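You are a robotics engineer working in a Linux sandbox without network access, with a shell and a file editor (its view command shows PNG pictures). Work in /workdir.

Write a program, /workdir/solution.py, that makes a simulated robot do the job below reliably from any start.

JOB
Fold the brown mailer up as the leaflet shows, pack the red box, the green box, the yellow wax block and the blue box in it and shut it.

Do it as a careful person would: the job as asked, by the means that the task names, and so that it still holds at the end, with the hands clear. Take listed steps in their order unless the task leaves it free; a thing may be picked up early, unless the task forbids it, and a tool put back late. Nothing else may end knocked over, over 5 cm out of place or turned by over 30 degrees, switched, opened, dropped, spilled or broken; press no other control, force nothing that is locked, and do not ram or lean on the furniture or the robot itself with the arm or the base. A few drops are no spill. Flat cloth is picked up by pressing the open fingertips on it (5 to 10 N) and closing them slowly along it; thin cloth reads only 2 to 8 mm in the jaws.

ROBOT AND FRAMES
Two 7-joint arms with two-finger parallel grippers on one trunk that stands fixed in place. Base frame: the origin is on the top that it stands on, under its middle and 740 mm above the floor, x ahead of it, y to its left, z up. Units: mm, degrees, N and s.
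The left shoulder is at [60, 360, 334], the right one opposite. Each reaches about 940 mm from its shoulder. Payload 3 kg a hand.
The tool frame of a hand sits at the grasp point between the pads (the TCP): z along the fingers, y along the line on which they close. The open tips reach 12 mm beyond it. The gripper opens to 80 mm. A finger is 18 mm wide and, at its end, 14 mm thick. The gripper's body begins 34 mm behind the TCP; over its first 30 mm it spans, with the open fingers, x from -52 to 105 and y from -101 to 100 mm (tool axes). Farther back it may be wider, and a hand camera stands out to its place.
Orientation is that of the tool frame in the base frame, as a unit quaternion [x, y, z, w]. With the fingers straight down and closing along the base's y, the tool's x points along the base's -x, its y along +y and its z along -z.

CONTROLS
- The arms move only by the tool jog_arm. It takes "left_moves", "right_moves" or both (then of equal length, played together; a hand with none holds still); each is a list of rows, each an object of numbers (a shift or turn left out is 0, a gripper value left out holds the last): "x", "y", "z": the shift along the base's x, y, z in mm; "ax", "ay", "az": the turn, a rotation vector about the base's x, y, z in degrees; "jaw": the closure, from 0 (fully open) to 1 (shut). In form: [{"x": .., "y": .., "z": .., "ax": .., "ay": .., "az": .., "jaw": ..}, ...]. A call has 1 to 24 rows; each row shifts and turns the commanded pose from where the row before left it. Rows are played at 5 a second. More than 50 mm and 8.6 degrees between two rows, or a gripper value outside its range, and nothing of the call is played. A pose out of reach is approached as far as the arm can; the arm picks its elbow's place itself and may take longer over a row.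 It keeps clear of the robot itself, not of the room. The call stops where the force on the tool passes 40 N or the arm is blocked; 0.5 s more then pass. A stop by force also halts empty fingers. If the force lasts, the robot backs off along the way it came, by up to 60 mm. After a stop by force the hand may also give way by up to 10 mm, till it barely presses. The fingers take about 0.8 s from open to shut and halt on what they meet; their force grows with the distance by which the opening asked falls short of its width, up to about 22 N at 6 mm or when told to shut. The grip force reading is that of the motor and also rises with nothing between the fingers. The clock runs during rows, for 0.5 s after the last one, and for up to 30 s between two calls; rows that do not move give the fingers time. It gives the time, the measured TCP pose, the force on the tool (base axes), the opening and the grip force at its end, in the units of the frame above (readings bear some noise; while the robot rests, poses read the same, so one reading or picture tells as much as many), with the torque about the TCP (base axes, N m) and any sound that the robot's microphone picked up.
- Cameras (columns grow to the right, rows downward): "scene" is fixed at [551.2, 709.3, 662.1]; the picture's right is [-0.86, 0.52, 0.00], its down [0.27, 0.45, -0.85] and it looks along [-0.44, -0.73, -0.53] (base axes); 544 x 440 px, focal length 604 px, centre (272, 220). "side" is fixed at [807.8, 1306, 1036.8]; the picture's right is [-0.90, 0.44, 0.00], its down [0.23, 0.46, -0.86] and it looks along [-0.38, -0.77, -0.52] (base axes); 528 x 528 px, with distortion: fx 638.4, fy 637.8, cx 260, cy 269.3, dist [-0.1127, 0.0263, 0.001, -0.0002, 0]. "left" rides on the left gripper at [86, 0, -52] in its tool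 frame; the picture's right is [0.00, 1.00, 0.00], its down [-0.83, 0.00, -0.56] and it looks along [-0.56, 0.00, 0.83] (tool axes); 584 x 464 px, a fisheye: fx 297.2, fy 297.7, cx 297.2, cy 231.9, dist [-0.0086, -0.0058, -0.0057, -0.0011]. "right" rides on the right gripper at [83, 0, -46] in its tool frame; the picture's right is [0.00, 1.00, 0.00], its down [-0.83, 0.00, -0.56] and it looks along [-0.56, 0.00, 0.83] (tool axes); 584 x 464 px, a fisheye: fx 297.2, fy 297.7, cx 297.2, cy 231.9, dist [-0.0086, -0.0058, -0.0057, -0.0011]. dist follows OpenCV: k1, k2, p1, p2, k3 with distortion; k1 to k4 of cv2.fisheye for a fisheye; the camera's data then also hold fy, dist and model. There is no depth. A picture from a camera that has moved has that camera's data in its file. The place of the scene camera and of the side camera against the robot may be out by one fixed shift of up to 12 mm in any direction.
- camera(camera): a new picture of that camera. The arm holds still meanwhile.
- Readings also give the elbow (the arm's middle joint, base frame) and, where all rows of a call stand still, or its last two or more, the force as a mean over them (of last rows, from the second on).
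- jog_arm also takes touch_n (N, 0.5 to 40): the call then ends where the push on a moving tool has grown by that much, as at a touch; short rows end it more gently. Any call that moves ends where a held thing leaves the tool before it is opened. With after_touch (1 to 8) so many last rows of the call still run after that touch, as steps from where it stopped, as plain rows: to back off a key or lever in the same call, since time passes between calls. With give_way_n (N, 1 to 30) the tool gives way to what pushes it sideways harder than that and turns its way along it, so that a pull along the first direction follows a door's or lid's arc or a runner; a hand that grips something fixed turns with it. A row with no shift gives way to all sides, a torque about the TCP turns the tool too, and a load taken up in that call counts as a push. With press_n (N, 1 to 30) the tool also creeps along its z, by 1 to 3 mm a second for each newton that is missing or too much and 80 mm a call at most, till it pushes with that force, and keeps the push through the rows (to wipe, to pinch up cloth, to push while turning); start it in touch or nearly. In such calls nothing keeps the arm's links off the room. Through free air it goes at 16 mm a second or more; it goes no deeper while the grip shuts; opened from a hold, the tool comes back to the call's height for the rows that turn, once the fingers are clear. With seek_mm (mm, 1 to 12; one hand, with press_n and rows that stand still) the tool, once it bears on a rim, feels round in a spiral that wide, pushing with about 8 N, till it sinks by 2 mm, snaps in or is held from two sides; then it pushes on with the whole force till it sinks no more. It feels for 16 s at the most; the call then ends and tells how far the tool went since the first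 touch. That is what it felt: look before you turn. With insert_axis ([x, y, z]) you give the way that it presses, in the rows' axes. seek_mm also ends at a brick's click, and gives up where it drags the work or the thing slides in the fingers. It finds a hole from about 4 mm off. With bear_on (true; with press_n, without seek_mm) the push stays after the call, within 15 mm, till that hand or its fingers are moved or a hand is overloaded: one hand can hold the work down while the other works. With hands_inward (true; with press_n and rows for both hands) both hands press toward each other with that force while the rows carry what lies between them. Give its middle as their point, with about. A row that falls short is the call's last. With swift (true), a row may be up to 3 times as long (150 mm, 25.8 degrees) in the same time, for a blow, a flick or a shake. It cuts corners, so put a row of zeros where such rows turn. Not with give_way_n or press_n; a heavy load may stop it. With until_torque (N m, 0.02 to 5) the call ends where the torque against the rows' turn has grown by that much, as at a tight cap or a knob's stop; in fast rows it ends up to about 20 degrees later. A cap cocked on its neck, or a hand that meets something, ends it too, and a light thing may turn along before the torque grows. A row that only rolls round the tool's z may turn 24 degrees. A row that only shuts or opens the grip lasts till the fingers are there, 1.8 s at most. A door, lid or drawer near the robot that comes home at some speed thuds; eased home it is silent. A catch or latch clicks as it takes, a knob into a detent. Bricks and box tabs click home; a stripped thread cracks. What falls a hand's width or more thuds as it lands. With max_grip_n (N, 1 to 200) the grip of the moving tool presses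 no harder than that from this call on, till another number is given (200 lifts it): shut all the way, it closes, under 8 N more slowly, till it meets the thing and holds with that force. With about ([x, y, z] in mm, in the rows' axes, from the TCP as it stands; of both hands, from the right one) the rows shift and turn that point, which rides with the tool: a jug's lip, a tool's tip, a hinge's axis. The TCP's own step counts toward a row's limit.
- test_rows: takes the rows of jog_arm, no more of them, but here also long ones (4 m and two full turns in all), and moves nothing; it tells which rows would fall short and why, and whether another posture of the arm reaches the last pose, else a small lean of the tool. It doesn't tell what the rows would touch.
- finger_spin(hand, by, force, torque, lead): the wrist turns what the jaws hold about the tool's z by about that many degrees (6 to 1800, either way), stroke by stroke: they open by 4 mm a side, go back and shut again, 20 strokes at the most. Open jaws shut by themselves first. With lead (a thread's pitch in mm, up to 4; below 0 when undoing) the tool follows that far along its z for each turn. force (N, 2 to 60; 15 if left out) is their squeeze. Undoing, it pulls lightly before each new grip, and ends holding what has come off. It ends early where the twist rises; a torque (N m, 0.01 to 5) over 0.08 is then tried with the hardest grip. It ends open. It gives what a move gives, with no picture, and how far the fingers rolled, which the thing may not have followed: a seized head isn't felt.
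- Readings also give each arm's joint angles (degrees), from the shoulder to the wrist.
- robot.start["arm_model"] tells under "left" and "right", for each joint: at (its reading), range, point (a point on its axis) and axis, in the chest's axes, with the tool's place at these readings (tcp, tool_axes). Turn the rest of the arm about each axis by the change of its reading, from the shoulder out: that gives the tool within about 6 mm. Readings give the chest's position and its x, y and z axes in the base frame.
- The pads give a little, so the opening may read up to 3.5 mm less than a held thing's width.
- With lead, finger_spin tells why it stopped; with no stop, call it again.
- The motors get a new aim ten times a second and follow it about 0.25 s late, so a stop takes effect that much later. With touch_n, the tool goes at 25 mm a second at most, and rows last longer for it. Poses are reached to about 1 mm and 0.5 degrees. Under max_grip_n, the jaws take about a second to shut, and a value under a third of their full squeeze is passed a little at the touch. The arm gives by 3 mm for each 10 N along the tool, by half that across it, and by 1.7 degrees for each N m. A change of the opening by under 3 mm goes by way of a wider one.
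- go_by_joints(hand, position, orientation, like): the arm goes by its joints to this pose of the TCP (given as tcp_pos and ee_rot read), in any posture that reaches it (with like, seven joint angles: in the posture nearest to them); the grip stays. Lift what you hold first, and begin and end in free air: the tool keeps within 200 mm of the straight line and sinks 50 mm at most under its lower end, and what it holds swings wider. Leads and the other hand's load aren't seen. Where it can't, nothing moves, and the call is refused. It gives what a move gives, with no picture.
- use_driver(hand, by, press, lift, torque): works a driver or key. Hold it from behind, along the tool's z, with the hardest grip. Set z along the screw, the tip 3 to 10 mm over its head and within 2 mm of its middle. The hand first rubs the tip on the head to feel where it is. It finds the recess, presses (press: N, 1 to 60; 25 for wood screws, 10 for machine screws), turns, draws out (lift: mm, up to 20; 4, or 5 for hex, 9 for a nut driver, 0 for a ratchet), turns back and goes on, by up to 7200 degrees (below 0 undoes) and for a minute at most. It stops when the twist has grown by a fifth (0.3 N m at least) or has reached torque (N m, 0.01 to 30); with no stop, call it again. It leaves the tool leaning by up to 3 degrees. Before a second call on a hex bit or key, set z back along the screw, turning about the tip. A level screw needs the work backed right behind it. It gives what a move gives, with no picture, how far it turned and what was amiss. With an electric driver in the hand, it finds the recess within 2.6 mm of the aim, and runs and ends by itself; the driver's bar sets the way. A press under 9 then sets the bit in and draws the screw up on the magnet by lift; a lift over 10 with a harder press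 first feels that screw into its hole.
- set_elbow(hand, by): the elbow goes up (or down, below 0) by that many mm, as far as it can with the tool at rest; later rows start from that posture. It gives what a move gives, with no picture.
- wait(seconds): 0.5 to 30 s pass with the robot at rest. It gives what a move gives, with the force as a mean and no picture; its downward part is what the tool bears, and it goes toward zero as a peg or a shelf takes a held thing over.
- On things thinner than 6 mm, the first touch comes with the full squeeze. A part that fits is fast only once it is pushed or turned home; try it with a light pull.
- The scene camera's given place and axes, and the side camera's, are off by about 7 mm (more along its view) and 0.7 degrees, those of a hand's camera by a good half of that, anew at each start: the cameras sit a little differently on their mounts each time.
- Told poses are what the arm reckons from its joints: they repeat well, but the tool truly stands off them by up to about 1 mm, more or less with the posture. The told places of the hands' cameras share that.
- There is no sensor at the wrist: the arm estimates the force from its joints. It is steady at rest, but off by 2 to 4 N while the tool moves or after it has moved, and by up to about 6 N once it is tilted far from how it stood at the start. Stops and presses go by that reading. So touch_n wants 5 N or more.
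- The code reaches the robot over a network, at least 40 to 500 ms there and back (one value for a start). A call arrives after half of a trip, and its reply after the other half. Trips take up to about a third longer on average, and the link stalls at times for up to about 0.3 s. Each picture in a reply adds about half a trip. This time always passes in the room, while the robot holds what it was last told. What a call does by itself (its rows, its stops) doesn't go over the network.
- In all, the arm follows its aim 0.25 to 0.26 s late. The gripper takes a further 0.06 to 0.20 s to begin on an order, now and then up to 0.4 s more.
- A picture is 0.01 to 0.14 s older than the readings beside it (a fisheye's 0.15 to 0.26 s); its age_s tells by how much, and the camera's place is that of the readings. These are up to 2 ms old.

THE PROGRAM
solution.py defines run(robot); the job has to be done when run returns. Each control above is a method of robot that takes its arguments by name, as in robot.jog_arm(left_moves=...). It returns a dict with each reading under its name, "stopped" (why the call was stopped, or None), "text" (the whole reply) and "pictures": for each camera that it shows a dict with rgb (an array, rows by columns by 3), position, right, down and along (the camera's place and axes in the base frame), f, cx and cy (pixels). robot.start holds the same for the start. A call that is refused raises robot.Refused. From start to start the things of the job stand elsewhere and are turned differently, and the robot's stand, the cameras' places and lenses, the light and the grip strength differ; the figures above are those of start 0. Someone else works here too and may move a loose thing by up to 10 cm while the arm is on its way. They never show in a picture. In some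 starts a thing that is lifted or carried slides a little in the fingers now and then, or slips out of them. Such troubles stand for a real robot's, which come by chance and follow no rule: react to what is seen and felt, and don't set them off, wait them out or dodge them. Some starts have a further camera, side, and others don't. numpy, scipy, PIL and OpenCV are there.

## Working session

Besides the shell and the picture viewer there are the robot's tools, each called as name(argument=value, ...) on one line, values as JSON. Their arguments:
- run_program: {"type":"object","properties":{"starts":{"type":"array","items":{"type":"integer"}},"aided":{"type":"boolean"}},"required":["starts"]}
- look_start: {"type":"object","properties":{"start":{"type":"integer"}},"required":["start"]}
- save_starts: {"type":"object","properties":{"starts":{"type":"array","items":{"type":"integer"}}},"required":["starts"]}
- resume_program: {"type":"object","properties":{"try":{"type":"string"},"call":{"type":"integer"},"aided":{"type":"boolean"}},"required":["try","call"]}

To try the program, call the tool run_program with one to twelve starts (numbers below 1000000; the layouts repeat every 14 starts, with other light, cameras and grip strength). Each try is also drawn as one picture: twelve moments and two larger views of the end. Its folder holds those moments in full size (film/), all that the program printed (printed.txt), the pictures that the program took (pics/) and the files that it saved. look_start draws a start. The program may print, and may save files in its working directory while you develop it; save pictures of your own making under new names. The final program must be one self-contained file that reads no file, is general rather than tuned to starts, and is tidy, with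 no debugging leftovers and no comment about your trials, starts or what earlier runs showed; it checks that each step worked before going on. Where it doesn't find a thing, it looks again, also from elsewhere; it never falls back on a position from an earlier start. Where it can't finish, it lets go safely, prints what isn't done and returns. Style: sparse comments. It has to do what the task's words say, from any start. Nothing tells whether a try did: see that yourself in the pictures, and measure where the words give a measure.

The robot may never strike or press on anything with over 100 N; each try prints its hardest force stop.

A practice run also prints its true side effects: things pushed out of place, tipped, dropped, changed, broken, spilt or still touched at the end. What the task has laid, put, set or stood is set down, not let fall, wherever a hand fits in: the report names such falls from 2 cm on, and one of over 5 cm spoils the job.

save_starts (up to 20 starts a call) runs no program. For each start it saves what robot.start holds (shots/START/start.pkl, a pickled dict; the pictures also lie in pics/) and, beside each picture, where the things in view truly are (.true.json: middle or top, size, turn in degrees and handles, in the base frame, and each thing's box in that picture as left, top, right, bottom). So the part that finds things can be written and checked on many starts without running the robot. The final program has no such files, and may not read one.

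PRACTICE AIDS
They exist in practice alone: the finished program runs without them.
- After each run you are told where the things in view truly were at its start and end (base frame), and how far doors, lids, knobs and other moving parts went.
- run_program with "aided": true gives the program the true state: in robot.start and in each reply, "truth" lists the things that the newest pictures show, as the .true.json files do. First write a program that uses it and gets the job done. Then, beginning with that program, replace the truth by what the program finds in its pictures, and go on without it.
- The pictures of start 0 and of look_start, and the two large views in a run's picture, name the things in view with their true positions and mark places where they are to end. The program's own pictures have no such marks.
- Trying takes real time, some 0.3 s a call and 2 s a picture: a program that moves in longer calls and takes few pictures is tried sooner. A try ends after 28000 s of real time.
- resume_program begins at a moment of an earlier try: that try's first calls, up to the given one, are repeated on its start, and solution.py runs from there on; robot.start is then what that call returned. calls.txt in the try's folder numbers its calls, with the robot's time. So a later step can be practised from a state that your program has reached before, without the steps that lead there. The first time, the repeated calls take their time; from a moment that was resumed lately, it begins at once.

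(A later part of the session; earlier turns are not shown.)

```bash
cd /workdir && wc -l core.py model.py sight.py strokes.py job.py dev.py s_dev.py && cat s_dev.py && cat dev.py
```

```text
  456 core.py
  116 model.py
  346 sight.py
  287 strokes.py
  552 job.py
  122 dev.py
    6 s_dev.py
 1885 total
import sys;sys.path.insert(0,'/workdir')
from dev import *
def run(robot):
    j=D(robot)
    try: j.work()
    finally: j.save()
import job
from job import *
import time,os,pickle,json,glob,sight
np.set_printoptions(precision=1,suppress=True,linewidth=200)
TN={'front wall':'front','back wall':'back','lid':'lid','tuck flap':'tuck'}
SN={'front ear':'front ear','back ear':'back ear','outer wall':'outer','wall top':'rim','inner wall':'inner','lid wing':'wing'}
def key(n,mirror):
    n=n[13:]
    if n in TN: return TN[n]
    s,r=n.split(' ',1);return SN[r],(1 if s=='right' else -1)*(-1 if mirror else 1)
def short(k): return k if isinstance(k,str) else (k[0][0]+'e' if 'ear' in k[0] else k[0])+'+-'[k[1]<0]
def angs(a): return ' '.join(f'{short(k)}={v:.0f}' for k,v in a.items() if abs(v)>1.5)
OUT=None
def note(*a):
    global OUT
    OUT=OUT or open('notes.txt','a');print(*a,file=OUT,flush=True)
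class Spy:
    def __init__(s,r): s._r=r;s.start=r.start;s.Refused=r.Refused;s.things={};s.n=0;s.last=r.start;s.take(r.start);s.calls=[]
    def take(s,r):
        T=r.get('truth')
        if T is not None: s.things.update({t['name']:t for t in (T['things'] if isinstance(T,dict) else T)})
    def __getattr__(s,m):
        def f(**k):
            s.n+=1
            try: r=getattr(s._r,m)(**k)
            except s.Refused as e: note('  !refused',s.n,m,str(e)[:200],*[np.round(k[x]) for x in ('position','like') if x in k]);raise
            s.take(r)
            s.calls.append((s.n,m,k,{a:b for a,b in r.items() if a not in('pictures','truth')}))
            ex=[l.split('; the commanded')[0].replace(' (the readings are from after the stop)','').replace('the force on the tool passed its limit','force')[:170] for l in r['text'].split('\n') if l and not l.startswith(('t:','left_','right_','left joints','right joints','chest','stops so','taken')) and 'as was asked' not in l]
            if ex: note('  !',s.n,m,ex)
            return r
        return f
def bl(arm,q,g=80):
    c,r,_=body(arm,np.array(q,float)[None],g);return c[0],r
def allballs(q,gap):
    b=[bl(a,q[a],gap[a]) for a in (0,1)]+[(TRUNK_BALLS[:,:3],TRUNK_BALLS[:,3])]
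    return tuple(np.concatenate(x) for x in zip(*b))
ROWS={0:(179,-.01),1:(145,.03),2:(210,-.18),3:(196,-.06),4:(212,-.05),5:(154,.13),6:(165,.11),7:(197,.03),8:(187,-.06),9:(205,-.12),10:(188,-.06),11:(184,.14),12:(198,-.16),13:(188,0)}
PLACES={0:(142,-195,87),2:(174,-150,71),3:(184,-149,98),5:(155,-180,72),6:(192,-155,100),7:(155,-145,81),8:(127,-164,81),9:(174,-145,95),10:(200,-164,100),11:(178,-129,61),13:(128,-183,80),1:(134,-179,-99),4:(50,-169,-96),12:(42,-193,-88)}
def setenv(L):
    Bench.leaflet={1:(449,-158,1),4:(418,-56,-11),12:(415,-135,14.4)}.get(L,(900,0,0));B=np.mean([true_things(L)[n]['centre'][0] for n in GOODS]);Bench.board=(ROWS[L][0]-76,ROWS[L][1],B+158+75*ROWS[L][1]);Bench.edge=700 if L in(1,4,12) else 303
def true_things(st):
    d={}
    for f in glob.glob(f'/workdir/shots/{st%14}/pics/*.true.json')+glob.glob(f'/workdir/shots/{st%14+14}/pics/*.true.json'):
        T=json.load(open(f));T=T['things'] if isinstance(T,dict) else T
        d.update({t['name']:t for t in T})
    return d
def true_block(t,flip): return Block(t['size'],vec(*t['centre'])*flip,(t['yaw']*flip[1])%180)
class D(Job):
    """use: what is taken from the truth ('box', 'goods')"""
    def __init__(s,robot,use=('box','goods'),check=False):
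        r=Spy(robot);s.aided=bool(r.things) or 'left_tcp_pos' not in r.start or not r.start.get('pictures')
        if 'left_tcp_pos' not in r.start: r.start=r.wait(seconds=.5)
        super().__init__(r);s.use=use;s.log=[];s.pics=[];s.cam='side';s.shown={};s.check=check
        s.start=int(os.getcwd().split('start')[1].split('_')[0].split('/')[0])
        job.recognise=s.recognise;job.find_good=s.find_good
        w=s.arms.wait
        def wait(t):
            w(t)
            if t>1.5: s.say('  held',s.true());s.show(0);s.show(1)
        s.arms.wait=wait
    def true(s):
        A=s.arms
        try: A.robot.camera(camera=s.cam)
        except A.robot.Refused: s.cam='scene';A.robot.camera(camera=s.cam)
        T=A.robot.things;mir=A.flip[1]<0
        if not T: return s.box
        t=T['brown mailer'];ref=s.box.place[2] if s.box else 0
        a={key(n,mir):t['now'] for n,t in T.items() if 'now' in t and 'mailer' in n}
        m=Mailer(t['centre'][0],t['centre'][1]*A.flip[1],wrap((180-t['yaw'] if mir else t['yaw'])-ref)+ref,a);m.tilt=t['tilt']
        return m
    def say(s,tag,m):
        ch={k:v for k,v in m.angles.items() if abs(v-s.shown.get(k,0))>1.5};s.shown.update(ch)
        note(f'#{s.arms.robot.n} t{s.arms.reading["t"]:.0f}',tag,m.place,f'tilt{m.tilt}' if getattr(m,'tilt',0) else '',' '.join(f'{short(k)}={v:.0f}' for k,v in ch.items()))
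    def show(s,arm):
        A=s.arms;p=A.pose(arm)[0]
        if p[2]<260: note('      ','NF'[arm],s.box.local(p),'err',p-A.aim[arm][0],'F',A.force(arm),'q',A.joints(arm).round().astype(int),'gap',A.gap(arm))
    def views(s,*arms):
        V=super().views(*arms);A=s.arms
        for k,(v,a) in enumerate(zip(V,arms or (0,1))):
            v.id=len(s.pics);s.pics.append(dict(arm=a,n=A.robot.n-len(V)+k+1,name=A.names[a],pic={k:x for k,x in v.picture.items() if k!='rgb'},png=cv2.imencode('.png',v.rgb)[1],q=[A.joints(a) for a in (0,1)],gap=[A.gap(a) for a in (0,1)],pose=[A.pose(a) for a in (0,1)]))
        return V
    def recognise(s,guess,views,doubts=(),reach=35,swing=12,**k):
        import inspect
        tag='/'.join(f.function for f in inspect.stack()[1:6] if f.function not in('look','achieve','work','run','confirm','<module>','go_on'))
        t=s.true();s.say(tag,t);t0=time.process_time()
        s.log.append(dict(kind='box',tag=tag,n=s.arms.robot.n,guess=guess,views=[v.id for v in views],doubts=doubts,reach=reach,swing=swing,true=t,k=k))
        if 'box' in s.use and swing<180 and not s.check: return t
        b=sight.recognise(guess,views,doubts,reach,swing,**k)
        if b is None: note('    saw NONE')
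        elif s.arms.robot.things: note('    saw',np.r_[b.place[:2]-t.place[:2],wrap(b.place[2]-t.place[2])],angs({k:b.angles[k]-t.angles[k] for k in PANELS if abs(b.angles[k]-t.angles[k])>2.5}),np.round(support(b,views),2).tolist(),f'{time.process_time()-t0:.1f}s')
        else: s.say('    saw',b)
        return t if 'box' in s.use and swing<180 else b
    def find_good(s,view,name,*a,**k):
        T=s.arms.robot.things;t=true_block(T[name],s.arms.flip) if name in T else None
        s.log.append(dict(kind='good',n=s.arms.robot.n,name=name,view=view.id,true=T.get(name),box=s.box,a=a,k=k))
        if t: note('    good',name,t.middle,s.box.local(t.middle),T[name]['yaw'],T[name]['tilt'])
        if 'goods' in s.use: return 1,t
        m,b=sight.find_good(view,name,*a,**k)
        note('    saw',round(m,2),b and ((b.middle-t.middle,round(wrap(b.yaw-t.yaw,180),1)) if t else b.middle))
        return m,b
    def achieve(s,name,*a):
        note('==',name,s.arms.robot.n);super().achieve(name,*a)
        if 'survey' in name: note('bench',Bench.leaflet,Bench.board,Bench.edge,s.box.place,*s.mounts)
        s.save()
    def withdraw(s):
        import sys;note('WITHDRAW',sys.exc_info()[1]);super().withdraw()
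    states={}
    def save(s):
        A=s.arms
        s.states[A.robot.n]=pickle.dumps(dict(box=s.box,goods=s.goods,mounts=s.mounts,grips=s.grips,aim=A.aim,pressing=A.pressing,flip=A.flip,names=A.names,bench=(Bench.leaflet,Bench.board,Bench.edge),things=A.robot.things))
        pickle.dump(dict(log=s.log,pics=s.pics,calls=A.robot.calls,mounts=s.mounts,flip=A.flip,states=s.states,bench=(Bench.leaflet,Bench.board,Bench.edge)),open('log.pkl','wb'))
    def restore(s,run,n):
        d=pickle.loads(pickle.load(open(f'/workdir/runs/{run}/log.pkl','rb'))['states'][n]);A=s.arms
        s.box,s.goods,s.mounts,s.grips,A.aim,A.pressing,A.flip,A.names,(Bench.leaflet,Bench.board,Bench.edge),A.robot.things=d.values();A.robot.n+=n;Bench.board=(*Bench.board,320)[:3]
    def go_on(s,first,last=99):
        steps=s.steps()
        if Bench.edge>400 and steps[0][1]==s.front_wall or Bench.edge<400 and steps[0][1]!=s.front_wall: steps[:2]=steps[1::-1]
        try:
            for st in steps[first:last]: s.achieve(*st)
        except Failed as e: print('FAILED',e)
        finally: s.save()
```

```bash
cd /workdir && cat job.py
```

```text
from strokes import *


# ---------------------------------------------------------------- the job

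class Job:
    def __init__(self, robot):
        self.arms, self.box, self.goods = Arms(robot), None, {}
        self.mounts, self.grips, self.doubts = [np.zeros(6), np.zeros(6)], {}, []

    # ---- looking

    def views(self, *arms):
        self.arms.wait(0.5)
        parts = self.arms.balls(NEAR), self.arms.balls(FAR), (TRUNK_BALLS[:, :3], TRUNK_BALLS[:, 3])
        balls = [np.concatenate(part) for part in zip(*parts)]
        return [View(self.arms.picture(arm), self.mounts[arm], balls) for arm in arms or (NEAR, FAR)]

    def look(self, bends=()):
        """Checks the mailer's place and bends, of which the given ones are new."""
        self.box = self.box.bent(dict(bends))
        box = recognise(self.box, self.views(), self.doubts)
        if box is None:
            raise Failed("the mailer isn't seen where it should be")
        self.box = box

    def overview(self, x):
        for arm in (NEAR, FAR):
            self.go(arm, [(vec(x, 190 if arm == FAR else -190, 400), hand(0), 80)])
        return self.views()

    def survey(self):
        """Finds the mailer and what bounds the work, and sets the hand cameras true on the flat blank."""
        self.arms.together([[(vec(*p[:2], 410), R, g), (vec(420, y, 410), R, g)]
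                            for (p, R, g), y in zip(self.arms.aim, (-220, 220))], speed=200)
        for x in (340, 340, 280, 280):
            views = self.overview(x)
            self.box = recognise(Mailer(130, -160, 90), views, reach=140, swing=180)
            if self.box:
                break
            self.arms.mirror()
        else:
            raise Failed("the mailer isn't found")
        facing_leaflet = survey_leaflet(views)
        for arm, headings in ((NEAR, (0, 60, 180)), (FAR, (0, 90, 180))):
            self.stand_by(1 - arm)
            for a in headings:
                self.go(arm, *([(vec(*p) + 50 * heading(a), hand(a), 80)]
                               for p in ((170, -130, 220), (200, -90, 240), (230, -60, 260), (260, -60, 320))))
                views += self.views(arm)
        self.box = refine(self.box, views, (5, 4, 3, 3, 2, 2, 1.5, 1, 1), 0.1, self.mounts)
        if support(self.box, views)[1] < 0.6:
            self.mounts = [np.zeros(6), np.zeros(6)]
            raise Failed("the pictures of the mailer don't agree")
        self.box.place[2] = wrap(self.box.place[2])
        if not facing_leaflet:
            survey_edge(views[2:])
        self.note_goods(views[:2])
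        survey_board(views[FAR], self.goods)

    def note_goods(self, views, names=GOODS):
        for name in names:
            self.goods[name] = max((find_good(view, name) for view in views), key=lambda option: option[0])[1]

    def find_mailer(self):
        """Looks for the mailer afresh, from above."""
        for x in (340, 280, 400):
            box = recognise(self.box, self.overview(x), self.doubts, 126, 45)
            if box:
                self.box = box
                for arm in (NEAR, FAR):
                    self.stand_by(arm)
                return
        raise Failed("the mailer isn't found")

    # ---- moving about

    def go(self, arm, *paths, sweeping=False):
        self.arms.things = cKDTree(self.box.cloud()) if self.box else None
        return self.arms.approach(arm, *paths, sweeping=sweeping)

    def approach(self, arm, *paths, sweeping=False):
        """Brings the hand to the start of one of the mailer's paths, and looks again unless that is held."""
        path = paths[self.go(arm, *map(self.box.path, paths), sweeping=sweeping)]
        if not (self.grips or self.arms.pressing):
            self.confirm()
        return self.box.path(path)

    def confirm(self):
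        was = self.box.place
        self.look()
        if np.linalg.norm((self.box.place - was) * (1, 1, 2)) > 15:
            raise Failed("the mailer has moved")

    def stand_by(self, arm):
        pose = (vec(370, 300, 290), hand(60, 15, 60), 60) if arm == FAR else (vec(370, -520, 300), hand(-65, 15, -65), 60)
        if np.linalg.norm(self.arms.aim[arm][0] - pose[0]) > 5:
            self.go(arm, [pose])

    def descend(self, arm, pose, slow):
        self.arms.move(arm, [raised(pose, slow + 6), raised(pose, slow)], speed=150)
        self.arms.move(arm, [pose], speed=7, jolts=2)

    def hold(self, path, force):
        self.stand_by(NEAR)
        self.descend(FAR, self.approach(FAR, path)[1], 5)
        self.arms.press(FAR, force)

    def lift(self, arm, by=120):
        self.arms.move(arm, [raised(self.arms.aim[arm], by)], speed=150, undo=False)
        if self.arms.pressing.pop(arm, None):
            self.arms.aim[arm] = (*self.arms.pose(arm), self.arms.aim[arm][2])

    def release(self, arm, by):
        self.arms.shift(arm, 0 * UP, max(60, self.arms.aim[arm][2]), max_grip_n=200)
        self.grips.pop(arm, None)
        self.lift(arm, by)

    def withdraw(self):
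        """Opens both hands and takes them up, the higher one first."""
        for arm in sorted((NEAR, FAR), key=lambda arm: -self.arms.aim[arm][0][2]):
            try:
                self.release(arm, np.clip(340 - self.arms.aim[arm][0][2], 0, 110))
            except Failed as why:
                print(f"While withdrawing, {why}.")

    # ---- moving the mailer

    def drag(self, goal):
        """One stroke that slides the flat mailer under the fingertips, which slip as they go."""
        shift, yaw = (goal - self.box.place) * (1, 1, 0), self.box.place[2]
        shift = unit(shift) * min(130, np.linalg.norm(shift) * 1.3) @ turn(2, yaw)
        if self.box.chord() > 3:
            spots = [(u, 40, hand(-90, 10, 90)) for u in (0, -12, -24, 12)]
        else:
            spots = [(0, v, hand(a - yaw, 10, 40 - yaw)) for v in ((115, 60) if sin(yaw) < 0 else (0, -35, -95)) for a in (40, 220)]
        self.stand_by(NEAR)
        strokes = [moved(pressing(*spot), -UP) for spot in spots]
        path = self.approach(FAR, *(stroke + moved(stroke[::-1], shift) for stroke in strokes), sweeping=True)
        self.descend(FAR, path[1], 6)
        self.arms.move(FAR, path[2:3], speed=16, jolts=8, undo=False)
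        self.lift(FAR, 100)
        self.look()

    def pinch(self, arm, grips, places):
        """Pinches the front wall or the tuck flap, which sets it upright; returns the places that it can be led to."""
        panel = grips[0][0]

        def taking(grip):
            p, R, _ = pinching(*grip)
            edge = self.box.local(self.box.point(panel, p[0], -112 if panel == "front" else 300))
            return self.box.path([(edge + 60 * UP, R, 60), (edge, R, 60), (p, R, 30), (p, R, 0), (p, R, 0)])

        options = [(grip, part) for part in (places, places[:len(places) * 3 // 5 + 1]) for grip in grips]
        paths = [taking(grip) + leading(grip, part) for grip, part in options]
        grip, part = options[self.go(arm, *(path + [raised(path[-1], 90 if panel == "front" else 50)] for path in paths), sweeping=True)]
        self.confirm()
        self.arms.move(arm, taking(grip))
        if not 0.3 < self.arms.gap(arm) < 8:
            raise Failed("the mailer wasn't gripped")
        self.grips[arm], self.box = grip, self.box.bent(PINCHED[panel])
        return part

    def unpinch(self, arm):
        """Lets go of the front wall, which is rocked off a pad that it clings to."""
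        p, R, _ = self.arms.aim[arm]
        for _ in range(3):
            self.arms.move(arm, [(p, R, 60)])
            self.look()
            if abs(self.box.local(p)[1] + HALF_V + CARD) < 20:
                break
            self.arms.move(arm, [(p, R @ turn(0, a), 26) for a in (0, 25, -25, 0)])
        self.release(arm, 90)

    def steer(self, goal, handle, holder, grip):
        """Leads the mailer toward the goal by the handle, and lets go unless that is the holder's wanted grip."""
        free = {panel: self.box.angles[panel] for panel in PINCHED[handle]}
        places = self.box.bent(PINCHED[handle]).way(goal, pinching(handle, 0, 0)[0])
        if not self.grips:
            short = grip and abs(goal[2] - self.box.place[2]) < 45
            arm, grips = (holder, [grip]) if short else (FAR, [(handle, u, a) for u in (-40, 40) for a in (0, 180)])
            self.stand_by(1 - arm)
            places = self.pinch(arm, grips, places)
        (arm, held), = self.grips.items()
        self.stand_by(1 - arm)
        self.arms.move(arm, leading(held, places), speed=70, spin=35 if handle == "front" else 20, jolts=2)
        self.box = self.box.put(places[-1])
        if (arm, held) == (holder, grip):
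            self.look()
        elif handle == "front":
            self.unpinch(arm)
        else:
            self.release(arm, 50)
            self.look(free)

    def bring(self, wish, station, holder=None, grip=None, near=20):
        """Slides the mailer to a good place near the wish; the holder, if any, is left with that grip on it."""
        handle = "front" if self.box.angles["front"] > 50 else "tuck" if self.box.angles["back"] > 58 else None
        wish = vec(*wish[:2], wish[2] if handle else self.box.place[2])
        if np.abs(wish - self.box.place).max() < near and station.room(self.box.place) > 10:
            goal, room = self.box.place, 10
        else:
            goal, room = station.best(wish, 30 if handle else 0)
        for _ in range(9):
            there = np.abs(goal - self.box.place).max() < near and station.room(self.box.place) > min(6, room / 2, room - 2)
            if there and self.grips == ({holder: grip} if grip else {}):
                return
            if handle:
                self.steer(goal, handle, holder, grip)
            else:
                self.drag(goal)
        raise Failed("the mailer doesn't slide into place")

    def present(self, side, wish, paths, scenes=(), borne=()):
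        """Has one arm hold the front wall while the other can follow the paths on that side; returns that one."""
        worker, grip = FAR if side > 0 else NEAR, ("front", -70 * side, 90 + 90 * side)
        holding = 1 - worker, from_above([pinching(*grip)], 70)
        station = Station(self.box, [[holding, (worker, path)] for path in paths] + list(scenes), [PINCHED["front"]], borne)
        self.bring(wish, station, 1 - worker, grip, 60)
        return worker

    # ---- folding

    def expect(self, panel, least, most=180):
        if not least <= self.box.angles[panel] <= most:
            name = panel if isinstance(panel, str) else panel[0]
            raise Failed(f"the {name} panel is bent by {self.box.angles[panel]:.0f} degrees")

    def crease(self, arm, path, seconds, flat=True):
        """Feels for the bench and a flap's edge, lifts the flap by that edge and lets it spring back."""
        above, beside, *path = self.box.path(path)
        out = unit((beside[0] - path[0][0]) * (1, 1, 0))
        self.arms.move(arm, [above])
        self.descend(arm, beside, 2)
        if flat:
            self.arms.move(arm, [raised(beside, -5)], speed=5, jolts=2)
            path = moved(path, UP * (self.arms.pose(arm)[0][2] + 0.4 - path[0][0][2]))
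            self.arms.move(arm, moved(path[:1], 8 * out))
        if self.arms.move(arm, moved(path[:1], 8 * out) + moved(path[:1], -8 * out), speed=7, jolts=2, touch_n=5):
            raise Failed("an edge of the mailer wasn't felt")
        path = moved(path, out * ((self.arms.pose(arm)[0] - path[0][0]) @ out))
        self.arms.move(arm, path[:2], speed=8, jolts=2)
        self.arms.move(arm, path[2:], speed=25, jolts=3)
        self.arms.wait(seconds)
        self.arms.move(arm, moved(path[-1:], 8 * out + 12 * UP) + moved(path[-1:], 40 * out + 15 * UP))

    def front_wall(self):
        overhangs = Bench.edge < 340
        hold = pressing(80, 10, hand(-90, 12, 90))
        lift = [] if overhangs else edge_lift(flap_path(FRONT - (16, 0, 0), -90, 62.5, FRONT_LIFT, 70), -90)
        rows = (FRONT_SCOOP if overhangs else FRONT_CATCH) + FRONT_PUSH
        push = from_above(flap_path(FRONT - (56, 0, 0), -90, 62.5, rows, 70), 70 if overhangs else 15)
        push += push[-2:-7:-1] + moved(push[-6:-5], vec(0, -25, 70))
        station = Station(self.box, [[(FAR, hold), (NEAR, lift + push)]], [{}, {"front": 90}, {"front": 145}],
                          overhanging=[(u, -108, 0) for u in (-100, -10) if overhangs])
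        self.bring((Bench.edge - 62, -165, 90) if overhangs else (240, -165, 90), station, near=12)
        self.hold(hold, 20)
        self.approach(NEAR, lift + push)
        for _ in range(3 if lift else 0):
            if self.box.angles["front"] < 15:
                self.crease(NEAR, lift, 2)
                self.look({"front": 22})
        self.expect("front", 15 if lift else -5)
        path = self.box.path(push)
        self.arms.move(NEAR, path[:2])
        self.arms.move(NEAR, path[2:-6], speed=35, jolts=3)
        self.arms.wait(15)
        self.arms.move(NEAR, path[-6:], speed=80)
        self.lift(FAR)
        self.look({"front": 87, ("front ear", 1): -10, ("front ear", -1): -10})
        self.expect("front", 78)

    def start_lid(self):
        """Lifts a lid that lies on the bench, so that it keeps a slope."""
        hold = pressing(-6, 37, hand(-90, 4, 90))
        lift = edge_lift(flap_path(BACK, 90, 243.5, LID_LIFT, 48), 90)
        self.bring((85, -155, -90), Station(self.box, [[(FAR, hold), (NEAR, lift)]], [{}, {"back": 20}, {"back": 50}]), near=12)
        self.hold(hold, 18)
        self.approach(NEAR, lift)
        self.crease(NEAR, lift, 10)
        self.lift(FAR)
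        self.look({"back": 18, "lid": 7})
        if self.box.chord() < 12:
            raise Failed("the lid didn't come up")

    def raise_lid(self):
        """Bends a sloping lid further, so that the mailer can go nearer to the leaflet."""
        hold = pressing(-8, -8, hand(-90, 2, -90))
        up, leave = lid_catch(self.box.chord()) + pokes([(88, 213, 60)]), pokes([(72, 215, 52), (66, 275, 40)])
        self.bring((125, -150, -90), Station(self.box, [[(FAR, hold), (NEAR, up + leave)]], [{}, {"back": 45}, {"back": 70}]), near=12)
        self.hold(hold, 18)
        self.arms.move(NEAR, self.approach(NEAR, up + leave, sweeping=True)[:len(up)], speed=60, jolts=3)
        self.arms.wait(10)
        self.arms.move(NEAR, self.box.path(leave))
        self.lift(FAR)
        self.look({"back": 33, "lid": 8})
        if self.box.chord() < 30:
            raise Failed("the lid didn't stay up")

    def back_wall(self):
        overhangs = Bench.edge < 340
        for least, stage in () if overhangs else ((12, self.start_lid), (30, self.raise_lid)):
            if self.box.chord() < least:
                stage()
        hold = pressing(-15, -40, hand(-90, 12, -90)) if overhangs else pressing(-8, -50, hand(-90, 7, -90))
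        up, push, leave = back_paths(self.box, overhangs)
        station = Station(self.box, [[(FAR, hold), (NEAR, up + push + leave)]], [{}, {"back": 45}, {"back": 135, "lid": -30}],
                          overhanging=[(u, 270, 0) for u in (-60, 10) if overhangs])
        self.bring((225, -130, 222) if overhangs else (190, -155, -90), station, near=12)
        self.hold(hold, 18)
        self.arms.move(NEAR, self.approach(NEAR, up + push + leave, sweeping=True)[:len(up)], speed=70, jolts=3)
        self.arms.wait(5)
        self.arms.move(NEAR, self.box.path(push), speed=45, jolts=3)
        self.arms.wait(15)
        self.arms.move(NEAR, self.box.path(leave))
        self.lift(FAR)
        self.look({"back": 75, "lid": -4, "tuck": -8})
        self.expect("back", 62)

    def ears(self, side):
        paths = {(end + " ear", side): ear_path(end, side, wall) for end, wall in (("front", HELD), ("back", self.box.angles["back"]))}
        arm = self.present(side, (280, -180, 94) if side > 0 else (250, -60, 108), paths.values())
        for ear, path in paths.items():
            if self.box.angles[ear] < 70:
                path = self.approach(arm, path)
                self.arms.move(arm, path[:-4], speed=60, jolts=2)
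                self.arms.wait(5)
                self.arms.move(arm, path[-4:])
                self.look({ear: 83})
                self.expect(ear, 70)

    def side_wall(self, side):
        path = side_lift(side)
        arm = self.present(side, (280, -180, 94) if side > 0 else (260, -105, 112), [path])
        self.approach(arm, path)
        heel = vec(-side * (HALF_U if self.box.angles["outer", -side] > 10 else 236), 0, 0)
        (p, R, g), tilt = pinching(*self.grips[1 - arm]), turn(1, -side * np.degrees(12 / (236 + abs(heel[0]))))
        level = self.arms.aim[1 - arm]
        self.arms.move(1 - arm, self.box.path([(heel + tilt @ (p - heel), tilt @ R, g)]))
        try:
            self.crease(arm, path, 6, flat=False)
        finally:
            self.arms.move(1 - arm, [level], speed=15)
        self.look({("outer", side): 48, ("rim", side): 6})
        self.expect(("outer", side), 36)

    def first_roll(self):
        roll, hook = from_above(roll_path(-1, ROLL_UP + ROLL_IN), 55), hook_path(self.box)
        self.present(-1, (260, -105, 112), [roll], [[(FAR, hook[:4]), (NEAR, roll)]], [(-HALF_U, 0, 0)])
        self.roll_up(NEAR, -1)
        self.unpinch(FAR)
        hook = self.approach(FAR, hook)
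        self.arms.move(FAR, hook[:4], speed=60)
        self.look({"back": 85})
        self.roll_in(NEAR, -1)
        self.arms.move(FAR, hook[4:])
        self.check_roll(-1)

    def second_roll(self):
        roll = from_above(roll_path(1, ROLL_UP + ROLL_IN), 55)
        self.bring((280, -90, 100), Station(self.box, [[(NEAR, backstop()), (FAR, roll)]], borne=[(HALF_U, 0, 0)]), near=60)
        self.stand_by(FAR)
        self.arms.move(NEAR, self.approach(NEAR, backstop()))
        self.roll_up(FAR, 1)
        self.arms.shift(NEAR, -15 * heading(self.box.place[2]))
        self.look()
        self.roll_in(FAR, 1)
        self.lift(NEAR)
        self.check_roll(1)

    def roll_up(self, arm, side):
        path = self.approach(arm, from_above(roll_path(side, ROLL_UP + ROLL_IN), 55))
        self.arms.move(arm, path[:len(ROLL_UP) + 1], speed=50, jolts=2)
        self.box = self.box.bent({(panel, side): bend for panel, bend in
                                  (("outer", 90), ("rim", 45), ("inner", 12), ("front ear", 90), ("back ear", 90))})

    def roll_in(self, arm, side):
        """Rolls the inner wall down, then pinches both walls and rocks them till the tabs click."""
        self.arms.heard = ""
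        self.arms.move(arm, self.box.path(roll_path(side, ROLL_IN)), speed=25)
        self.arms.shift(arm, 0 * UP, 0)
        for lean in (1, -16, 1, -20, 1, -20):
            R = self.box.path(sided([(UP, turn(0, 12) @ hand(-90, lean, 0), 0)], side))[0][1]
            self.arms.move(arm, [(self.arms.aim[arm][0], R, 0)], spin=12)
            if "click" in self.arms.heard:
                break
        self.release(arm, 70)

    def check_roll(self, side):
        self.look({("outer", side): 90, ("rim", side): 80, ("inner", side): 100})
        if "click" not in self.arms.heard:
            raise Failed("the tabs didn't click")

    # ---- packing

    def turn_round(self):
        box = self.box.bent({"lid": -3, "tuck": 0, ("wing", 1): 0, ("wing", -1): 0})
        scenes = [[(NEAR, packing(-43) + packing(47))]]
        scenes += [[(NEAR, stroke(box, 1)), (FAR, stroke(box, -1))] for stroke in (wing_twist, wing_push)]
        self.bring((235, -42, -80), Station(box, scenes, borne=[(0, 60, 0)]))
        self.stand_by(FAR)

    def hover(self, name):
        """Brings the open hand over the good and returns its path down, or None if that lies in the mailer."""
        grasps = [(camera, lean) for lean in (0, -10, 10, -20) for camera in (180, 0)]
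        for vantage in ((170, 160), (170, 160), (260, 40), (260, -140), (120, 200), (260, 200)):
            block = self.goods[name]
            if block is None:
                self.go(NEAR, *([(vec(*vantage, 300), hand(a), 80)] for a in (0, -45, 45)))
            else:
                grasp = grasps[self.go(NEAR, *(picking(block, *grasp) for grasp in grasps))]
            self.note_goods(self.views(NEAR), [name])
            now = self.goods[name]
            if now and self.inside(now):
                return None
            if block and now:
                now.yaw = block.yaw + wrap(now.yaw - block.yaw, 180)
                if np.linalg.norm(now.middle - block.middle) < 22 and abs(now.yaw - block.yaw) < 12:
                    return picking(now, *grasp)
        raise Failed(f"the {name} isn't found")

    def inside(self, block):
        u, v, z = self.box.local(block.middle)
        return abs(u) < 85 and abs(v) < 55 and z < 50

    def pack(self, name):
        self.go(FAR, [(vec(70, 735, 190), hand(270), 80)])
        pick = self.hover(name)
        if pick is None:
            return
        width, (first, last) = self.goods[name].size[1], SLOTS[name]
        self.arms.move(NEAR, pick + moved(pick[1:], 29 * pick[1][1][:, 2]), speed=120)
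        self.arms.shift(NEAR, 0 * UP, 0, max_grip_n=15)
        self.arms.shift(NEAR, -90 * pick[1][1][:, 2])
        self.check_held(name)
        path = self.approach(NEAR, packing(first))
        self.check_held(name)
        self.arms.move(NEAR, path, speed=70)
        self.arms.shift(NEAR, -14 * UP, speed=7, touch_n=6)
        self.arms.shift(NEAR, 2 * UP)
        self.arms.shift(NEAR, (last - first) * heading(self.box.place[2]), speed=25)
        self.arms.shift(NEAR, 0 * UP, width + 5, max_grip_n=200)
        self.lift(NEAR, 110)
        self.note_goods(self.views(NEAR), [name])
        if not (self.goods[name] and self.inside(self.goods[name])):
            raise Failed(f"the {name} isn't seen in the mailer")

    def check_held(self, name):
        if abs(self.arms.gap(NEAR) - self.goods[name].size[1]) > 6:
            self.goods[name] = None
            raise Failed(f"the {name} isn't in the hand")

    # ---- shutting

    def bend_wings(self):
        """Each hand twists its wing in turn, while the other one steadies the lid."""
        self.turn_round()
        paths = [self.approach(arm, wing_twist(self.box, side)) for arm, side in ((NEAR, 1), (FAR, -1))]
        self.arms.together([path[:4] for path in paths], speed=60)
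        for arm, path in enumerate(paths):
            self.arms.move(arm, path[4:-5])
            self.arms.wait(5)
            self.arms.move(arm, path[-5:-2])
        self.arms.together([path[-2:] for path in paths], speed=80)
        self.check_wings({}, 55, 45)

    def check_wings(self, bends, likely, least):
        self.look({**bends, ("wing", 1): likely, ("wing", -1): likely})
        for side in (1, -1):
            self.expect(("wing", side), least)

    def bend_tuck(self):
        self.turn_round()
        if self.box.angles["tuck"] < 18:
            path = self.approach(NEAR, *(tuck_twist(self.box, camera) for camera in (0, 180)))
            self.arms.move(NEAR, path[:4], speed=60)
            self.arms.move(NEAR, path[4:8], speed=40, spin=25)
            self.arms.wait(3)
            self.arms.move(NEAR, path[8:], speed=80)
            self.look({"tuck": 27})
            self.expect("tuck", 18)
        path = self.approach(NEAR, *(tuck_push(self.box, camera) for camera in (0, 180)))
        self.arms.move(NEAR, path, speed=30)
        self.arms.wait(6)
        self.arms.move(NEAR, path[-2::-1], speed=60)
        self.look({"tuck": 60})
        self.expect("tuck", 50)

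    def wings_in(self):
        self.turn_round()
        paths = [self.approach(arm, wing_push(self.box, side)) for arm, side in ((NEAR, 1), (FAR, -1))]
        self.arms.together([path[:-2] for path in paths])
        self.arms.wait(10)
        self.arms.together([path[-2:] for path in paths], speed=100)
        self.check_wings({"lid": 25, "back": 90}, 80, 70)

    def shut(self):
        self.stand_by(FAR)
        path = self.approach(NEAR, *(closing_path(self.box, camera) for camera in (180, 0)), sweeping=True)
        self.arms.move(NEAR, path, speed=30, jolts=2)
        self.arms.shift(NEAR, -14 * UP, speed=6, touch_n=15)
        self.arms.wait(10)
        self.lift(NEAR)
        self.look({"lid": 90, "tuck": 89, ("wing", 1): 89, ("wing", -1): 89})
        self.expect("lid", 84)

    # ---- the whole

    def steps(self):
        """Each step's name, its action, and the panels that it bends."""
        lid, wings = ["back", "lid"], [("wing", 1), ("wing", -1)]
        walls = [("raising the front wall", self.front_wall, ["front"]), ("raising the back wall", self.back_wall, lid)]
        steps = walls if self.box is None or sin(self.box.place[2]) > 0 else walls[::-1]
        for s in (1, -1):
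            steps += [("folding a pair of ears in", partial(self.ears, s), [("front ear", s), ("back ear", s)]),
                      ("raising a side wall", partial(self.side_wall, s), [("outer", s)])]
        steps += [("rolling a side wall in", roll, [("outer", s), ("rim", s), ("inner", s)])
                  for s, roll in ((-1, self.first_roll), (1, self.second_roll))]
        steps += [("turning the mailer for packing", self.turn_round, [])]
        steps += [(f"packing the {name}", partial(self.pack, name), []) for name in GOODS]
        return steps + [("bending the wings", self.bend_wings, wings), ("bending the tuck flap", self.bend_tuck, ["tuck"]),
                        ("leading the wings in", self.wings_in, ["lid"] + wings), ("shutting the lid", self.shut, ["lid", "tuck"])]

    def achieve(self, name, action, doubts):
        self.doubts = doubts
        for tries_left in (3, 2, 1, 0):
            try:
                return action()
            except Failed as why:
                if not tries_left:
                    raise
                print(f"While {name}, {why}; trying again.")
                self.withdraw()
                if action != self.survey:
                    self.find_mailer()

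    def work(self):
        steps = self.steps()
        try:
            self.achieve("surveying the bench", self.survey, [])
            steps = self.steps()
            while steps:
                self.achieve(*steps[0])
                del steps[0]
            print("The mailer is folded, packed and shut.")
        except (Failed, self.arms.robot.Refused) as why:
            print(f"Stopped: {why}. Not done: {', '.join(dict.fromkeys(step[0] for step in steps))}.")
        self.withdraw()


def run(robot):
    Job(robot).work()
```

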